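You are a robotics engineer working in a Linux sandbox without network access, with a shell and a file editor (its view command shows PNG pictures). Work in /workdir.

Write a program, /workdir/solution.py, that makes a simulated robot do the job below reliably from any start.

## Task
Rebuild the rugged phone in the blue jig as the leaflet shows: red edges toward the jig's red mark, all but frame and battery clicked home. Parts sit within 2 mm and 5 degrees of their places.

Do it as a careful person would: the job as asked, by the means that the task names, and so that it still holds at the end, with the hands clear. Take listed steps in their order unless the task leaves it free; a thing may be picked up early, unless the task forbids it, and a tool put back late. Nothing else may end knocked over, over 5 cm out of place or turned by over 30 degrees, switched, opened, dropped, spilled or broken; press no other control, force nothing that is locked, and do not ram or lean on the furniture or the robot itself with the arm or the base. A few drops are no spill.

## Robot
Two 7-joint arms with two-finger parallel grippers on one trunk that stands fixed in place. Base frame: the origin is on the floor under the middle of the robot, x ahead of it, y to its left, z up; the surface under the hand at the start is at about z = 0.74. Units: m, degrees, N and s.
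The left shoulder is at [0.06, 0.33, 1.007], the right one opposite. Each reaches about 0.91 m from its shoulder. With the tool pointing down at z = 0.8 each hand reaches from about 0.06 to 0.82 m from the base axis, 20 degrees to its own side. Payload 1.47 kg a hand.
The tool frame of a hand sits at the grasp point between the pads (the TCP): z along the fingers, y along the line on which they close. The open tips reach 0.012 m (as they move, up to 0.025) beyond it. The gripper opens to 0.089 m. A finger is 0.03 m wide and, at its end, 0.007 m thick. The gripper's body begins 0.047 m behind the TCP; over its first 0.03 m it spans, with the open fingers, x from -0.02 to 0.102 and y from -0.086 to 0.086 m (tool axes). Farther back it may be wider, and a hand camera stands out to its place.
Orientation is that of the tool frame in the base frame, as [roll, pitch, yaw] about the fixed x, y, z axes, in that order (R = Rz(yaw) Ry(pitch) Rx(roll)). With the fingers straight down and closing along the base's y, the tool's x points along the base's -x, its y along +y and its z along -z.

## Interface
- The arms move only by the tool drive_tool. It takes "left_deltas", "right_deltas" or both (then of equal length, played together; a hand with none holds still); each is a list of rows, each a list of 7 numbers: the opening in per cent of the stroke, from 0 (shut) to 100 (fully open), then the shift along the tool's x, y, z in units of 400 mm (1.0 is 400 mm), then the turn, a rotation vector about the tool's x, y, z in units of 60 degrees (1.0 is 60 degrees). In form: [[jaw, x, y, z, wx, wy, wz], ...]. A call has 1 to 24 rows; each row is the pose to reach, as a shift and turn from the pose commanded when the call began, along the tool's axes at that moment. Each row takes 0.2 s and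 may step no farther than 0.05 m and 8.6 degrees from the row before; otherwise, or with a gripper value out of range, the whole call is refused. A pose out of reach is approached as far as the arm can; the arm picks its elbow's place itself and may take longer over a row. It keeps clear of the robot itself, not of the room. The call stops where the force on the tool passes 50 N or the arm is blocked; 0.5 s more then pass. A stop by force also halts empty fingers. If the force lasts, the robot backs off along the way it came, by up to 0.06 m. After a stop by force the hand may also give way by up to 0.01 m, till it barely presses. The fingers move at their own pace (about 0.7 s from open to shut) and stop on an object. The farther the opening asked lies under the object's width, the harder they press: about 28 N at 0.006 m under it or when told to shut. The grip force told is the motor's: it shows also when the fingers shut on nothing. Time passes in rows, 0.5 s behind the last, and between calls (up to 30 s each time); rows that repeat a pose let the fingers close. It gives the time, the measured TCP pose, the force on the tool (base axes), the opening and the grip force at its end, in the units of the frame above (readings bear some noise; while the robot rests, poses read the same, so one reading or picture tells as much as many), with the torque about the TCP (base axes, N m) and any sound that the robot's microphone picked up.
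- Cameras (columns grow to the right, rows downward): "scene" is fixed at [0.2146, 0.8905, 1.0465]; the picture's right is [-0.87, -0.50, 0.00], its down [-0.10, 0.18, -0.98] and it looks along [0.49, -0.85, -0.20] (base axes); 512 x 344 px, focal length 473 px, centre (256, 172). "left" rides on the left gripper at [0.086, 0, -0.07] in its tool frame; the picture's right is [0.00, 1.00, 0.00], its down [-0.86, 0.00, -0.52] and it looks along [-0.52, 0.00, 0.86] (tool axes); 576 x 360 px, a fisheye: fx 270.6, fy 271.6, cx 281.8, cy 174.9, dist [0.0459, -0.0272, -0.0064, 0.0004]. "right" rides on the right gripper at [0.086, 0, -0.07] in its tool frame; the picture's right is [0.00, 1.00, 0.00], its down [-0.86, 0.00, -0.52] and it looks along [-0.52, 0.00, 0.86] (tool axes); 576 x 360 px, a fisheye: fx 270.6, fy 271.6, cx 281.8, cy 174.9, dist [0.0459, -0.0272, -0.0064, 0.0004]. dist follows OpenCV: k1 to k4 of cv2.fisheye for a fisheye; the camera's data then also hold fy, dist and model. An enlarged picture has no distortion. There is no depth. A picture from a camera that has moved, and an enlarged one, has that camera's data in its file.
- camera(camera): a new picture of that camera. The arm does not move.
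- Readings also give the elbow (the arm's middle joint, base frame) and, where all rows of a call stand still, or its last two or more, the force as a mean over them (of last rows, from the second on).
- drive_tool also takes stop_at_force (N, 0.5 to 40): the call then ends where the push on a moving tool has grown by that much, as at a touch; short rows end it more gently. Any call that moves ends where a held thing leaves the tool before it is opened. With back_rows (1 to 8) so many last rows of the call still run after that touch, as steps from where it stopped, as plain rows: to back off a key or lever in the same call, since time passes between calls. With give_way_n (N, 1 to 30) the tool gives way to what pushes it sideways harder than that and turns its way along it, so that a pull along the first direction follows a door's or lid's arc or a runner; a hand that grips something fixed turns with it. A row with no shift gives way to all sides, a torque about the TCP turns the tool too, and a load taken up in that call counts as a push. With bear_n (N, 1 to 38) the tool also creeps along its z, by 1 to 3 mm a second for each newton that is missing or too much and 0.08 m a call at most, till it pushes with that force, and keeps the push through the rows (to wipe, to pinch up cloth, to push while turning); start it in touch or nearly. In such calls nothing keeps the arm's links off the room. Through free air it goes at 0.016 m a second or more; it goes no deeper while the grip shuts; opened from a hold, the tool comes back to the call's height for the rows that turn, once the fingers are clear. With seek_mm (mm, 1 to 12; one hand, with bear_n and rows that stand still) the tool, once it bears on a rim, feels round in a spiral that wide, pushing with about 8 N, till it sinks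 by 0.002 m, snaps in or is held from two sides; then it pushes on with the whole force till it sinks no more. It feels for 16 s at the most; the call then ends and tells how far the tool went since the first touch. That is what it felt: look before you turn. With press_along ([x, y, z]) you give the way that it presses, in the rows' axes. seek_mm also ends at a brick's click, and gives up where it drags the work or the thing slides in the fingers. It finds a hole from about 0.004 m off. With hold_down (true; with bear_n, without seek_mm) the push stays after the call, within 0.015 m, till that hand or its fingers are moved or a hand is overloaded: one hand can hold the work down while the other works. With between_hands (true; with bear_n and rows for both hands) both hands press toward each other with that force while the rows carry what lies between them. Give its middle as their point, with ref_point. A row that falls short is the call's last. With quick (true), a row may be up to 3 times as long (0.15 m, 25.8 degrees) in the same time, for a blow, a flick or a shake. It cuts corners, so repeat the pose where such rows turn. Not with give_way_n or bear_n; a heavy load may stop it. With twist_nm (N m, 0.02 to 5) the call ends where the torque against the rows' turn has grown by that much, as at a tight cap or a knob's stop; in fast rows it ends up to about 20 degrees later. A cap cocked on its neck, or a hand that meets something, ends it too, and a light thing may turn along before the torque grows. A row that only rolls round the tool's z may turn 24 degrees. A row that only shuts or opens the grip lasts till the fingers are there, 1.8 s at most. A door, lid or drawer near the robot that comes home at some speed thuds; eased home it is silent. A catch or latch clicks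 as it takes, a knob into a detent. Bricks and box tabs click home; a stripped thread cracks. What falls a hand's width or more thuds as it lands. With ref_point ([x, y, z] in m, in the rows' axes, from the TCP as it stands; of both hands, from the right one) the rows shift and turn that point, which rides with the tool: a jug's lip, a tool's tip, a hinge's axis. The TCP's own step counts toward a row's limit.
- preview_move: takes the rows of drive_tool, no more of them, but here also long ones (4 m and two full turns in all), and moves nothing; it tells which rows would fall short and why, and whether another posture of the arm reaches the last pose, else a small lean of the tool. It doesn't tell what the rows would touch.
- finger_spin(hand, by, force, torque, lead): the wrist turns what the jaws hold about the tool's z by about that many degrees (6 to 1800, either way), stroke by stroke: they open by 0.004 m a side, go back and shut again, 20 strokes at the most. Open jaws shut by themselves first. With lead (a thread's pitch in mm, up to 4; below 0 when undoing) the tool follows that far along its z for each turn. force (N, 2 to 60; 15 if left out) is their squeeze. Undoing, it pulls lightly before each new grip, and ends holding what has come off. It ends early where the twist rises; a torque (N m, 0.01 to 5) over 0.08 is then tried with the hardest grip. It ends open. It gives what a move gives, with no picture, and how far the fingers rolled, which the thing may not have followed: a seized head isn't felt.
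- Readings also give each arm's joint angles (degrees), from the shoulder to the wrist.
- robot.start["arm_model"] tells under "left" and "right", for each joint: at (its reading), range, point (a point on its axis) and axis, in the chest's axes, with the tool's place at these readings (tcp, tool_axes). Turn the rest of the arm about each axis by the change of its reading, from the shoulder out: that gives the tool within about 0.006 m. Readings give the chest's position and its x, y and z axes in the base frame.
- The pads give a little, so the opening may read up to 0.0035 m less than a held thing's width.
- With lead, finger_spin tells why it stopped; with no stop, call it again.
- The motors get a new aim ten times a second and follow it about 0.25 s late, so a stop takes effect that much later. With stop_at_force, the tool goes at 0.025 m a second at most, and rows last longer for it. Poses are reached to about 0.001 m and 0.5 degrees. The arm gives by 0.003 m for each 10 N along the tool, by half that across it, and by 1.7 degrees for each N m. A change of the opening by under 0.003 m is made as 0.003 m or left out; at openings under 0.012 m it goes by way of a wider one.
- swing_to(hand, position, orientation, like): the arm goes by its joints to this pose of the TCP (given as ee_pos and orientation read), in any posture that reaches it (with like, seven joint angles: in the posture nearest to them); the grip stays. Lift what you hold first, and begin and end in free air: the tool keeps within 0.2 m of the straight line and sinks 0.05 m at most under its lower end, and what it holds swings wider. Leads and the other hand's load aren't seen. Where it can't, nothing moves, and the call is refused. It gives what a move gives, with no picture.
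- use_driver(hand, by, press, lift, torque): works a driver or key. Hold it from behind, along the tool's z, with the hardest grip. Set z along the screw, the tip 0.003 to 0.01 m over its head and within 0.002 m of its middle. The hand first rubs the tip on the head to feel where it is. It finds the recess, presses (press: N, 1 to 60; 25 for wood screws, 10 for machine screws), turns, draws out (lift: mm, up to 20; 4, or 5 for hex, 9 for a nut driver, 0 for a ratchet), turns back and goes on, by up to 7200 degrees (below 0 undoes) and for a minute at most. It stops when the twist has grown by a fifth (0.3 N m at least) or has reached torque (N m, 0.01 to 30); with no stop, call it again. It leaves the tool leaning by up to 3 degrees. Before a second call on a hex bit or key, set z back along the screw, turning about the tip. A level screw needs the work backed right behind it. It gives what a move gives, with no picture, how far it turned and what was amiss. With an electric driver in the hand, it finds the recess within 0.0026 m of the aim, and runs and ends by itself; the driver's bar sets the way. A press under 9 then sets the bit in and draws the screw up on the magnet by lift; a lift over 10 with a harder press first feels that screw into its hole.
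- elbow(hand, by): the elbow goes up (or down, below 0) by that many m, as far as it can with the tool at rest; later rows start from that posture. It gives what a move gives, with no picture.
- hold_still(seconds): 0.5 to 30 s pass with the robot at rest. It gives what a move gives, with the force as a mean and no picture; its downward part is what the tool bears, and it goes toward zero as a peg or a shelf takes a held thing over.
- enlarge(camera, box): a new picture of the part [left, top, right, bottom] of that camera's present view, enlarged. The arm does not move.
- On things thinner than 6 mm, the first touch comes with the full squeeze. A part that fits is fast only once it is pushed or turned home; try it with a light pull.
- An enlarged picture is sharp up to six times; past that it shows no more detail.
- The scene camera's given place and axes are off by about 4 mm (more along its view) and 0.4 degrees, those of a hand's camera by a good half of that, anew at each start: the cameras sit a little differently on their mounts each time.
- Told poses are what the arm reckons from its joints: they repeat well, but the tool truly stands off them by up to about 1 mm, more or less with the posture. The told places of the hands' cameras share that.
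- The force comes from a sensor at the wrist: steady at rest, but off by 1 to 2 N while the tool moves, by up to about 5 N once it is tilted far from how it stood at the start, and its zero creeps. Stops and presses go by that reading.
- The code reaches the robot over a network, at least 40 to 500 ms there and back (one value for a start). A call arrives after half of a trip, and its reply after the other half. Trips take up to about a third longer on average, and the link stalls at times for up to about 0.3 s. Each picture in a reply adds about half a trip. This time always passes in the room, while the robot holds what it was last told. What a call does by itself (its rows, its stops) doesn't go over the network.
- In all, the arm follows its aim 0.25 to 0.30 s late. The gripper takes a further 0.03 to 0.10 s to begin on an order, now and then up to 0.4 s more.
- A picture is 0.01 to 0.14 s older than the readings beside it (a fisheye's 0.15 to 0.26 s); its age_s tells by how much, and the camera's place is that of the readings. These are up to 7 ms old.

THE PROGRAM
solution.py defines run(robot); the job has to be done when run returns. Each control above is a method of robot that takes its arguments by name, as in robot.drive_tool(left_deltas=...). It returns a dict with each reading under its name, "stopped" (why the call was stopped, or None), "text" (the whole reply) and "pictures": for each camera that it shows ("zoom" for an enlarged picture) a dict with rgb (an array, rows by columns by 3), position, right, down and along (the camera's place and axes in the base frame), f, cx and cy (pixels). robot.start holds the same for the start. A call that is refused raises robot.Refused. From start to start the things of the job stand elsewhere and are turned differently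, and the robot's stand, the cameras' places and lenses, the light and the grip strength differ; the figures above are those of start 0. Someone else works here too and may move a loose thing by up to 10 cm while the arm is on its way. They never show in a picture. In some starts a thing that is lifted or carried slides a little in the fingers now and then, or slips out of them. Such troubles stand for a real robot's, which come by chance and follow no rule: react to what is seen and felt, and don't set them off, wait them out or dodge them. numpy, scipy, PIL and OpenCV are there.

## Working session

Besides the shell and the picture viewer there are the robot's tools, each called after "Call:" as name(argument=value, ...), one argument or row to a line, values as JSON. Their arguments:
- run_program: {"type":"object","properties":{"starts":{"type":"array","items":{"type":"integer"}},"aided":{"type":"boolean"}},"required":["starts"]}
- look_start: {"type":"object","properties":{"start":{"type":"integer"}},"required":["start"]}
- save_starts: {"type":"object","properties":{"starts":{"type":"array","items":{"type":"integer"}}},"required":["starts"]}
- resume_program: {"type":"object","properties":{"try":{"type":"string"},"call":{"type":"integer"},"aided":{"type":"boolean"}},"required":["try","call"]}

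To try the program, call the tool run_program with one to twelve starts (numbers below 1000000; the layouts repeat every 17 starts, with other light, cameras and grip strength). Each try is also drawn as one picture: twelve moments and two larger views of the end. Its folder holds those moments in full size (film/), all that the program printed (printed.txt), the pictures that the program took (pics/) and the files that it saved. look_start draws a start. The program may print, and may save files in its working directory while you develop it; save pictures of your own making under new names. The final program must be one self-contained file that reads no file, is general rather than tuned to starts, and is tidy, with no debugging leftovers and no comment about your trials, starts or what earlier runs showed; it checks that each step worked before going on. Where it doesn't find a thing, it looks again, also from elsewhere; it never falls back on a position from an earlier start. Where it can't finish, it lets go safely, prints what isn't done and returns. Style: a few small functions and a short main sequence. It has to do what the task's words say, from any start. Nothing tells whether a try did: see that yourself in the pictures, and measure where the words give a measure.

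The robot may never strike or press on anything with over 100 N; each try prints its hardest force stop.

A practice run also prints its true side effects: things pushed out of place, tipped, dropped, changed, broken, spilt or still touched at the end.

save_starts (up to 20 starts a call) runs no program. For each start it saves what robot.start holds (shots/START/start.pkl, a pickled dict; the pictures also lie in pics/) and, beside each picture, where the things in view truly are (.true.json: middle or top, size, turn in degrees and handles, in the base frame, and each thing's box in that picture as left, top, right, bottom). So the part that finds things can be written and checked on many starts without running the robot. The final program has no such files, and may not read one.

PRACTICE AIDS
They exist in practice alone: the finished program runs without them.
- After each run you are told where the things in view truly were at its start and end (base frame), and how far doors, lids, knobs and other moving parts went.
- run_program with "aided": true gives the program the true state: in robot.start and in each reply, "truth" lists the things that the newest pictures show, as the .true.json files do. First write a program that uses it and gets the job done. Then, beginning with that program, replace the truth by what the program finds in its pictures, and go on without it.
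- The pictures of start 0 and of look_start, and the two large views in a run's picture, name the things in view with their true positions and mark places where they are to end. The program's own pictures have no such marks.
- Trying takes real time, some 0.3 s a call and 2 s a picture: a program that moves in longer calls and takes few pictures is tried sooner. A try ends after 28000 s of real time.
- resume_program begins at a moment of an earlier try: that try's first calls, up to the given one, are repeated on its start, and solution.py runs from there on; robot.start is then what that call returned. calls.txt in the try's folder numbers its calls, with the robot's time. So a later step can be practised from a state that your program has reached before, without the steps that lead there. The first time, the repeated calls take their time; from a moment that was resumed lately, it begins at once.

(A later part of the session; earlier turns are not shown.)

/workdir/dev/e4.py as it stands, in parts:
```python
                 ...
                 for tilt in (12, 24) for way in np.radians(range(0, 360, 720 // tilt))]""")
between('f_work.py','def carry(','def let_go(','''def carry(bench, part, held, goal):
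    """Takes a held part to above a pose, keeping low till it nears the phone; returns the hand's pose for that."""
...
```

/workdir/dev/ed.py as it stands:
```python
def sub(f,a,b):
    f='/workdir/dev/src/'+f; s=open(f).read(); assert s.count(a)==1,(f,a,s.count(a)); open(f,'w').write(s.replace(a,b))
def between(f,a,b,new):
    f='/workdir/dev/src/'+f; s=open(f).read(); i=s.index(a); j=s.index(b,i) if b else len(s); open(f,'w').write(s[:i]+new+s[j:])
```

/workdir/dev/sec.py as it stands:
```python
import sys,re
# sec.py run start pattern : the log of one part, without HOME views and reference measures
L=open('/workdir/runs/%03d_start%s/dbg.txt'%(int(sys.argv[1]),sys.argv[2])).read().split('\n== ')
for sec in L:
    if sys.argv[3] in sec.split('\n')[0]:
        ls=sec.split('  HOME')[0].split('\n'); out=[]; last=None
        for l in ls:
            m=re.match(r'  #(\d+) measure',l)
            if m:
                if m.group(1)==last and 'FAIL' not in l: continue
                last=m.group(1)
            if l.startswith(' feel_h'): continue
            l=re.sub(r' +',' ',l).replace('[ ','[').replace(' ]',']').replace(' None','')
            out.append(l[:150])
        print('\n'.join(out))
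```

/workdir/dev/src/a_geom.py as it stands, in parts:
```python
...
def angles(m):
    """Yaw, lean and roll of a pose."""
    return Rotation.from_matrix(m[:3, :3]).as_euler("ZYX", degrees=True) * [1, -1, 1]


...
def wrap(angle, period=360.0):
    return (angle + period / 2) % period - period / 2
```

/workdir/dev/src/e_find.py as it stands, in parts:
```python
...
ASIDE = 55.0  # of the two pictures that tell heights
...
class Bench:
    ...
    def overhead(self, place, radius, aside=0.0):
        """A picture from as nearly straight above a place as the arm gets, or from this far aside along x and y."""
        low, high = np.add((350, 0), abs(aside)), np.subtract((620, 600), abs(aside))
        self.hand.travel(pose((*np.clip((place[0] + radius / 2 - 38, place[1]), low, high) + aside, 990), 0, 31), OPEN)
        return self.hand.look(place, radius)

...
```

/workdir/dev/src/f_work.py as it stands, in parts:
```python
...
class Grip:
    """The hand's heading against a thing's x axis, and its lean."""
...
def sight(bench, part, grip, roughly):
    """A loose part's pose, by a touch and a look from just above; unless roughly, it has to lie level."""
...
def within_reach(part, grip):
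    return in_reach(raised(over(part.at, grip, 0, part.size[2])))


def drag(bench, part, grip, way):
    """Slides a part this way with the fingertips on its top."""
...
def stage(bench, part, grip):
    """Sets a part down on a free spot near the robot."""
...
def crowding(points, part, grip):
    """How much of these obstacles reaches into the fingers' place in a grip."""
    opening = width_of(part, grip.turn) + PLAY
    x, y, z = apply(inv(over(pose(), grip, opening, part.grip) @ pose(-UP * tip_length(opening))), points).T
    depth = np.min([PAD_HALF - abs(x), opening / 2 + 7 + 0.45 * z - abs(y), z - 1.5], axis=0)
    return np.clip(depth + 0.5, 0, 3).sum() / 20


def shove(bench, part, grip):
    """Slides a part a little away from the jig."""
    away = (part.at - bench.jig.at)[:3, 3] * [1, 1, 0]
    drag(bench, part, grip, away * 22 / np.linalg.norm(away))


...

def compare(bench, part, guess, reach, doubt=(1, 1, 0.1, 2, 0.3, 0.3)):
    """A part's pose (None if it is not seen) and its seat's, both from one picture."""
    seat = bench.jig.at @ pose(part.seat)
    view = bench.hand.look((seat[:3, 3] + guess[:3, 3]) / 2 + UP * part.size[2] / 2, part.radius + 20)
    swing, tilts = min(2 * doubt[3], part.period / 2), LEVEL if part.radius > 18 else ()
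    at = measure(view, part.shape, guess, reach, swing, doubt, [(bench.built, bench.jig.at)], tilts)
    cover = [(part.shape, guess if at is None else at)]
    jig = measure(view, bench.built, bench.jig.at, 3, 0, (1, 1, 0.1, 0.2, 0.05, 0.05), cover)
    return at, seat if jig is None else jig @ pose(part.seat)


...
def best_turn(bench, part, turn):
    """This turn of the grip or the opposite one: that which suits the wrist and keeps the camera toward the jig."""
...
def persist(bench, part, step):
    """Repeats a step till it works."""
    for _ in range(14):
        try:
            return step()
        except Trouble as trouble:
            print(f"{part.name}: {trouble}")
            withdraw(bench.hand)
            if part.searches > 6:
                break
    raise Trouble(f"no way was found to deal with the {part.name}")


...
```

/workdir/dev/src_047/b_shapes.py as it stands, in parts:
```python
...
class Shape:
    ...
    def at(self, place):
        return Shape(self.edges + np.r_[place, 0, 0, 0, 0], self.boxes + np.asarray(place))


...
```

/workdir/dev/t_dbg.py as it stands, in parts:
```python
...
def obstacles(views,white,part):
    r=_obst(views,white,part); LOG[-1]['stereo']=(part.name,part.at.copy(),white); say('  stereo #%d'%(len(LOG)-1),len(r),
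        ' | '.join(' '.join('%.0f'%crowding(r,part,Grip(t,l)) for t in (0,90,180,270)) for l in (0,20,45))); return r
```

View /tmp/a.png

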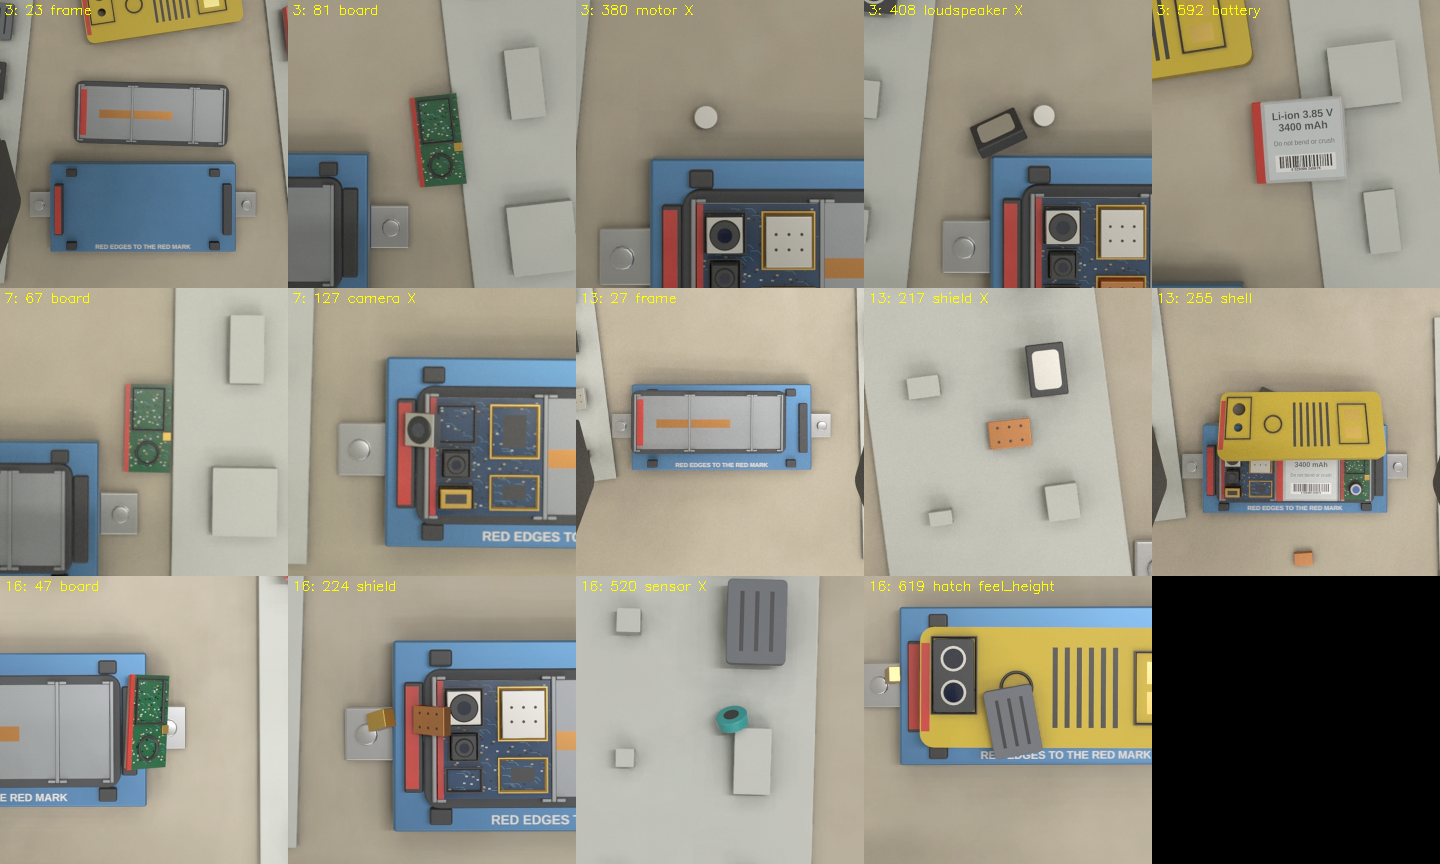

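```bash
cd /workdir/dev; f(){ python sec.py 48 $1 "$2" | sed -n '/DROP/,$p' | grep -v "^ loosen\|^ pick.*lean=[24]\|^ z \|rec all" | sed 's/ t[0-9]* J \[[^]]*\]//' | cut -c1-120 | head -$3; echo; }; f 13 'small shield' 16; f 7 'main camera' 22; f 3 'screen frame' 22; f 7 'charging' 44
```

```text
 DROP [163.89 -58.86 -7.94 6.8 0.02 -0.01]
!! small shield: DROP
 rec #217 0.64 [583. 374. 744. 94.]
 rec #218 0.66 [584. 373. 744. 95.]
 rec #219 0.63 [583. 374. 744. 95.]
 stereo #219 1630 6 22 6 22 | 0 0 27 42 | 14 22 7 14
 stage small shield Grip(turn=0, lean=20)
 t1866 [583.7 380.3 775.8 93.8 20. -0.1] F [-0.8 -0.2 0.3] w0.0 touch
 #221 measure [582.42 375.63 743.71 95.25 -0. 0.] d [1.57 0.79 -0.01 1.35] 0.71 0.99
 t1873 [582.6 381.5 772.4 95.3 20. -0.1] F [-1.2 -1.1 2.7] w18.8 touch
 held [-15.28 0. -24.96 0. -20. 0.] w12.0
 t1890 [386.1 190.6 768.8 93.9 20.1 -0.4] F [-0.3 -0.3 0.1] w12.0 touch
 rec #222 0.69 [387. 183. 740. 95.]
 rec #223 0.64 [387. 182. 743. 92.]
 rec #224 0.63 [387. 184. 743. 92.]
 stereo #224 117 0 0 0 0 | 0 0 0 0 | 0 0 0 0

 DROP [66.74 -11.71 9.3 -0.2 -0. -0.]
!! main camera: DROP
 TRUE tilt 30 [0.536, 0.281, 0.763]
 rec #127 0.32 [536. 284. 762. 87.]
 rec #144 0.38 [535. 284. 751. 89.]
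 rec #145 0.32 [678. 356. 751. 71.]
 rec #146 0.26 [761. 497. 751. 92.]
 rec #147 0.26 [536. 284. 762. 91.]
 rec #148 0.30 [536. 283. 762. 84.]
 stereo #148 4730 53 44 53 44 | 24 32 37 32 | 32 22 27 22
 stage main camera Grip(turn=90, lean=45)
 t1478 [542.1 283.2 795.6 176.9 44.9 0.2] F [-0.7 -0.4 -0.5] w0.0 touch
 TRUE tilt 31 [0.536, 0.281, 0.763]
 #150 measure [536.24 284.13 761.74 89.95 -0. -0.] d [0.63 -0.15 -0. 3.13] 0.52 0.52
!! main camera: it was not gripped
 t1488 [543.4 286.1 789.7 -179.5 44.9 -0.4] F [-0.5 2.4 -0.5] w6.4 touch
 TRUE tilt 90 [0.538, 0.288, 0.764]
!! main camera: TEST: tumbled
!! GIVEN UP main camera


 DROP [-6.02 -68.95 -8. -1.7 0. -0.]
!! screen frame: DROP
 rec #23 0.79 [613. 202. 744. 89.]
 rec #24 0.84 [612. 201. 744. 88.]
 rec #25 0.80 [613. 204. 744. 88.]
 stereo #25 11967 0 0 0 0 | 0 0 0 0 | 0 0 0 0
 pick screen frame Grip(turn=0.0, lean=0.0)
 t186 [612.4 202.2 770.3 89.3 -0. 0.3] F [-0.2 -0.1 0.] w0.0 touch
 #26 measure [613.04 203.2 740.26 88.37 -0.01 -0.] d [0.79 -0.25 0.06 -0.86] 0.87 0.94
 t195 [614.3 202.7 767.2 88.2 -0. -0.4] F [0.4 0.1 6.5] w56.8
!! screen frame: it was not gripped
 t196 [613.5 202.8 767.1 88.2 -0. -0.5] F [-0.3 -0.1 1.1] w56.8 touch
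 rec #27 0.79 [614. 203. 740. 87.]
 rec #28 0.82 [613. 202. 744. 88.]
 rec #29 0.81 [615. 203. 744. 88.]
 stereo #29 12538 0 1 0 1 | 0 0 0 0 | 1 0 0 0
 stage screen frame Grip(turn=0.0, lean=0.0)
 pick screen frame Grip(turn=0.0, lean=0.0)
 t238 [613.9 202.8 770.1 87.3 -0. -0.2] F [-0.7 0.2 1.2] w0.0 touch
 #31 measure [614.99 203.09 740.11 88.4 0. -0.] d [-0.08 -0.75 0.11 0.94] 0.86 0.95
 held [-0.31 0. -21.19 0. -0. 0.] w60.0
 t262 [382.4 175.2 761.3 89.8 0.1 -0.] F [-0.5 0.7 0.6] w60.0 touch

 DROP [-114.48 -48.77 -7.99 -0.5 -0. -0.]
!! charging board: DROP
 rec #67 0.62 [574. 95. 744. 90.]
 rec #68 0.61 [573. 94. 744. 89.]
 rec #69 0.63 [574. 95. 744. 89.]
 stereo #69 4491 13 0 13 0 | 6 0 0 0 | 0 0 2 1
 stage charging board Grip(turn=270.0, lean=0.0)
 pick charging board Grip(turn=270.0, lean=0.0)
 t765 [573.6 94.9 769.2 0.3 -0. -0.1] F [-0.1 -0.5 -0.2] w0.0 touch
 #71 measure [574.16 95.05 740.42 88.82 0. 0.05] d [0.28 -0.38 0.02 -1.48] 0.73 0.88
 t771 [573.8 95. 768.3 -1.4 -0. -0.1] F [-0.1 0. 0.6] w32.8 touch
!! charging board: the fingers met something
 rec #72 0.62 [574. 94. 740. 90.]
 rec #73 0.59 [574. 94. 744. 88.]
 rec #74 0.62 [575. 95. 744. 90.]
 stereo #74 4639 12 1 12 1 | 5 0 0 0 | 0 0 1 1
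 stage charging board Grip(turn=270, lean=20)
 t808 [579.7 94.5 771.1 0. 19.8 -0.1] F [-0.3 -0.1 -0.1] w0.0 touch
 #76 measure [573.79 94.84 740.64 88.85 0.4 0.22] d [0.41 -0.26 2.11 -0.77] 0.32 0.52
 t817 [580. 93.9 772.3 -1.2 19.6 0.4] F [-0.1 0.4 0.5] w32.8 touch
!! charging board: the fingers met something
 rec #77 0.64 [573. 95. 741. 90.]
 rec #78 0.60 [573. 94. 744. 90.]
 rec #79 0.62 [574. 95. 744. 90.]
 stereo #79 4370 18 1 18 1 | 11 0 2 0 | 3 0 4 2
 stage charging board Grip(turn=90, lean=20)
 t855 [566.8 94.6 772.2 179.4 20. 0.1] F [-0.2 0.1 0.] w0.0 touch
 #81 measure [574.09 94.96 739.7 88.84 -0. -0.04] d [0.13 -0.92 0.08 -0.82] 0.38 0.51
 t864 [568.6 95. 771.9 178.9 20. 0.2] F [0.2 -0.3 -0.2] w32.8 touch
!! charging board: the fingers met something
 rec #82 0.63 [573. 95. 740. 90.]
 rec #83 0.59 [573. 94. 744. 90.]
 rec #84 0.61 [574. 96. 744. 90.]
 stereo #84 4545 15 1 15 1 | 6 0 0 0 | 1 0 2 2
 stage charging board Grip(turn=180, lean=20)
 t905 [574.2 89.6 773.4 -90.2 19.7 0.1] F [0.4 -0.6 0.1] w0.0 touch
 #86 measure [574.25 94.55 740.84 88.83 -0.02 -0.] d [-0.4 -0.79 0.02 -0.81] 0.68 0.87
 t912 [574.7 88.3 765.8 -91.2 19.7 0.1] F [-0.2 -0. 1.] w57.2 touch
 held [-14.66 0. -22.75 180. 20. -0.] w49.9
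 t927 [392.5 177. 766.9 -90.3 19.6 0.2] F [0.1 -0.2 0.] w49.9 touch
 rec #87 0.59 [392. 183. 740. 90.]
 rec #88 0.50 [392. 183. 744. 91.]
 rec #89 0.54 [393. 184. 744. 91.]
 stereo #89 15 0 0 0 0 | 0 0 0 0 | 0 0 0 0
```

```bash
cd /workdir/dev; f(){ python sec.py 48 $1 "$2" | sed -n '/DROP/,$p' | grep -v "^ loosen\|^ pick.*lean=[24]\|^ z \|rec all\|touch$" | sed 's/ t[0-9]* J \[[^]]*\]//' | cut -c1-120 | head -$3; echo; }; f 13 'shell' 60 | grep -v "rec #"; f 3 'charging' 90 | grep -v "rec #" | head -36; for s in 3 7 13 16; do grep -A2 "DROP \[" ../runs/048_start$s/dbg.txt | grep -o "rec #[0-9]* [0-9.]*" | awk '{printf "%s ",$3}'; echo; done
```

```text
 DROP [-1.91 -43.79 -8. -1. 0.02 -0.]
!! back shell: DROP
 TRUE tilt 23 [0.569, 0.204, 0.764]
 stereo #257 18113 64 26 64 26 | 39 31 56 13 | 37 21 37 29
 shove back shell Grip(turn=0.0, lean=0.0)
 drag back shell Grip(turn=0.0, lean=0.0)
 t2400 [569.2 205.5 801.3 89.3 -0. 0.] F [-0.5 0.9 5.2] w24.0
 TRUE tilt 21 [0.568, 0.204, 0.764]
 stereo #260 12514 23 3 23 3 | 8 17 15 1 | 9 2 7 5
 pick back shell Grip(turn=0.0, lean=0.0)
 #261 measure FAILED 0.24 0.33
!! back shell: it does not lie loose where it was seen
 stereo #264 11857 53 13 53 13 | 27 29 36 1 | 34 11 24 14
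 shove back shell Grip(turn=0.0, lean=0.0)
 drag back shell Grip(turn=0.0, lean=0.0)
 t2468 [560.9 205.4 801.2 88. 0.2 0.] F [0.7 1.2 5.2] w24.0
 stereo #267 13906 66 7 66 7 | 16 23 13 2 | 10 8 10 10
 shove back shell Grip(turn=0.0, lean=0.0)
 drag back shell Grip(turn=0.0, lean=0.0)
 t2500 [565.1 204.7 800.5 86.9 0.3 0.1] F [0.5 1.1 5.] w24.8
 stereo #270 12218 29 9 29 9 | 11 24 7 2 | 6 9 4 12
 stage back shell Grip(turn=0.0, lean=0.0)
 pick back shell Grip(turn=0.0, lean=0.0)
 TRUE tilt 16 [0.55, 0.204, 0.767]
 #272 measure FAILED 0.10 0.24
!! back shell: it does not lie loose where it was seen
 stereo #275 8773 25 22 25 22 | 13 37 18 5 | 16 16 15 24
 pick back shell Grip(turn=0.0, lean=0.0)
 TRUE tilt 15 [0.544, 0.206, 0.768]
 #276 measure FAILED 0.34 0.44
!! back shell: it does not lie loose where it was seen
 stereo #279 6714 51 44 51 44 | 24 42 14 33 | 13 42 16 45
 shove back shell Grip(turn=0.0, lean=0.0)
 drag back shell Grip(turn=0.0, lean=0.0)
 t2620 [546.4 206.7 802.5 91.1 0.2 0.2] F [-0.5 1.5 5.5] w24.0
 TRUE tilt 21 [0.561, 0.203, 0.764]

 DROP [-127.22 -49.18 -8. 6.7 0. -0.]
!! charging board: DROP
 TRUE tilt 10 [0.574, 0.084, 0.745]
 stereo #100 2691 55 0 55 0 | 11 0 21 0 | 16 0 14 0
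 stage charging board Grip(turn=270.0, lean=0.0)
 pick charging board Grip(turn=270.0, lean=0.0)
 #102 measure FAILED 0.15 0.28
!! charging board: it does not lie loose where it was seen
 stereo #124 3054 68 1 68 1 | 12 1 36 0 | 19 0 16 0
 stage charging board Grip(turn=270, lean=20)
 #126 measure FAILED 0.13 0.29
!! charging board: it does not lie loose where it was seen
 stereo #148 2769 30 0 30 0 | 6 0 13 0 | 10 0 9 0
 stage charging board Grip(turn=90, lean=20)
 t1022 [585.2 86.9 819. -174.8 20. -0.2] F [-0.1 0.7 0.] w0.0
!! charging board: the hand was stopped on its way
 t1023 [583.9 86.8 839.9 -175.2 20. -0.1] F [-0.7 1.1 0.2] w0.0
 stereo #169 2966 58 0 58 0 | 8 0 26 0 | 13 0 11 0
 stage charging board Grip(turn=0, lean=20)
 #171 measure FAILED 0.12 0.29
!! charging board: it does not lie loose where it was seen
 stereo #193 2858 57 0 57 0 | 8 0 19 0 | 11 0 9 0
 stage charging board Grip(turn=270.0, lean=0.0)
 pick charging board Grip(turn=270.0, lean=0.0)
 TRUE tilt 9 [0.572, 0.085, 0.745]
 #195 measure FAILED 0.17 0.22
!! charging board: it does not lie loose where it was seen
 stereo #217 4029 19 0 19 0 | 0 0 0 0 | 0 0 0 0
 stage charging board Grip(turn=180, lean=20)
 #219 measure [571.96 85.65 742.82 96.75 -9.33 -0.] d [0.14 -0.46 0.6 -0.55] 0.38 0.50
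 held [-15.25 0. -19.94 180. 20. -0.] w50.0
 stereo #239 71 2 0 2 0 | 1 0 0 0 | 0 0 0 0
 pick charging board Grip(turn=0.0, lean=0.0)
 #240 measure [374.74 183.43 740.3 97.14 0.09 -0.01] d [0.32 -0.16 -0.1 -0.96] 0.71 0.88
 held [0.26 0. -22.8 0. -0. 0.] w50.0
 place charging board
0.79 0.34 0.69 0.66 0.11 0.69 0.78 0.70 
0.62 0.65 0.80 0.53 0.77 0.71 0.85 0.80 
0.76 0.83 0.66 0.64 0.76 0.85 0.76 0.85 0.71 
0.79 0.66 0.51 0.77 0.73 0.62 
```

```bash
cd /workdir/dev; python sec.py 48 13 'small shield' | tail -14 | cut -c1-160; python sec.py 48 3 'screen frame' | sed -n '/DROP/,$p' | sed -n 8,14p | cut -c1-160; grep -c "held thing left" ../runs/048_start*/dbg.txt;  grep -h -A3 "held thing left" ../runs/048_start*/dbg.txt | cut -c1-110
```

```text
 rec #224 0.63 [387. 184. 743. 92.]
 stereo #224 117 0 0 0 0 | 0 0 0 0 | 0 0 0 0
 pick small shield t1908 J [-42. -52. 53. 150. 54. 44. -24.] Grip(turn=0.0, lean=0.0)
 t1923 [386.1 182.1 768.5 94.8 0.2 0.3] F [-0.2 0.1 0.6] w0.0 touch
 z 740.20
 #225 measure [386.38 184.81 740.21 93.88 0. -0.01] d [2.26 0.02 0.01 -0.92] 0.74 0.96
 held [-0. 0. -26.08 0. -0. 0.] w12.0
 place small shield t1933 J [-65. -62. 92. 145. 74. 66. 68.]
 t1935 [437.7 208.7 790.2 93.8 -0.2 0.4] F [-0.4 0.2 0.3] w5.6 the held thing left the tool; the commanded pose is now the measured o
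!! small shield: the hand was stopped on its way
 TRUE tilt 180 [0.435, 0.202, 0.742]
!! small shield: TEST: tumbled
!! GIVEN UP small shield

 pick screen frame t170 J [-82. -15. 88. 125. 22. 26. -7.] Grip(turn=0.0, lean=0.0)
 t186 [612.4 202.2 770.3 89.3 -0. 0.3] F [-0.2 -0.1 0.] w0.0 touch
 z 740.20
 #26 measure [613.04 203.2 740.26 88.37 -0.01 -0.] d [0.79 -0.25 0.06 -0.86] 0.87 0.94
 t195 [614.3 202.7 767.2 88.2 -0. -0.4] F [0.4 0.1 6.5] w56.8
!! screen frame: it was not gripped
 t196 [613.5 202.8 767.1 88.2 -0. -0.5] F [-0.3 -0.1 1.1] w56.8 touch
../runs/048_start13/dbg.txt:1
../runs/048_start16/dbg.txt:0
../runs/048_start3/dbg.txt:1
../runs/048_start7/dbg.txt:0
    t1935 [437.7 208.7 790.2  93.8  -0.2   0.4] F [-0.4  0.2  0.3] w5.6 the held thing left the tool; the comm
!! small shield: the hand was stopped on its way
  TRUE tilt 180 [0.435, 0.202, 0.742]
!! small shield: TEST: tumbled
--
    t3632 [375.8 158.5 799.4   0.1   0.1   0.3] F [-1.2 -0.5 -0.7] w47.3 the held thing left the tool; the com
!! thick battery: the hand was stopped on its way
  rec #601 0.81 [378. 156. 744.  88.]
 loosen thick battery t3641 J [-15. -58.  47. 156.  38.  45.   4.]
```

```bash
cd /workdir/dev; cat > /tmp/e.py <<'E'
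import sys; sys.path.insert(0,'/workdir/dev')
from ed import *
between('f_work.py','def shove(','def compare(','''def way_out(points, part):
    """The level direction that leads a part away from these obstacles."""
    half = np.divide(part.size[:2], 2)
    offsets = points[:, :2].clip(-half, half) - points[:, :2]
    push = points[:, 2].clip(0, 5) / (np.linalg.norm(offsets, axis=1) + 2) ** 3 @ offsets
    return part.at[:3, :2] @ push / max(np.linalg.norm(push), 1e-9)


def loosen(bench, part):
    """Moves a part to where it can be gripped as usual, in the way that has the most room; False if there is no need."""
    views = [bench.overhead(part.at[:3, 3], part.radius + 36, aside) for aside in (-ASIDE, ASIDE)]
    points, grips = obstacles(views, bench.white, part), [Grip(best_turn(bench, part, part.turn))]
    if not part.long:
        grips.append(Grip(best_turn(bench, part, part.turn + 90)))
        grips += [Grip(turn, lean) for turn in (0, 90, 180, 270) for lean in (20, 45) if within_reach(part, Grip(turn, lean))
                  and (lean < 30 or abs(wrap(angles(part.at)[0] + turn)) > 50)]  # else the wrist would flip

    def cost(way, grip):
        failures = sum(4 * ((grip.turn - other.turn) % 180 == 0) + 8 * (grip == other) for done, other in part.tried if done is way)
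        return {None: 0, stage: 3, drag: 8 if part.long else 20}[way] + grip.lean / 15 + crowding(points, part, grip) + failures

    way, grip = min([(None, grips[0])] + [(way, grip) for way in (stage, drag) for grip in grips], key=lambda pair: cost(*pair))
    part.tried.append((way, grip))
    if way is stage:
        stage(bench, part, grip)
    elif way is drag:
        sight(bench, part, grip, roughly=True)
        drag(bench, part, grip, 20 * way_out(points, part))
    return way is not None


''')
sub('f_work.py','''            if part.searches > 6:
                break
''','')
E
python /tmp/e.py; ./mk.sh t_dbg.py; rm -rf src_049; cp -r src src_049
```

```text
(no output)
```

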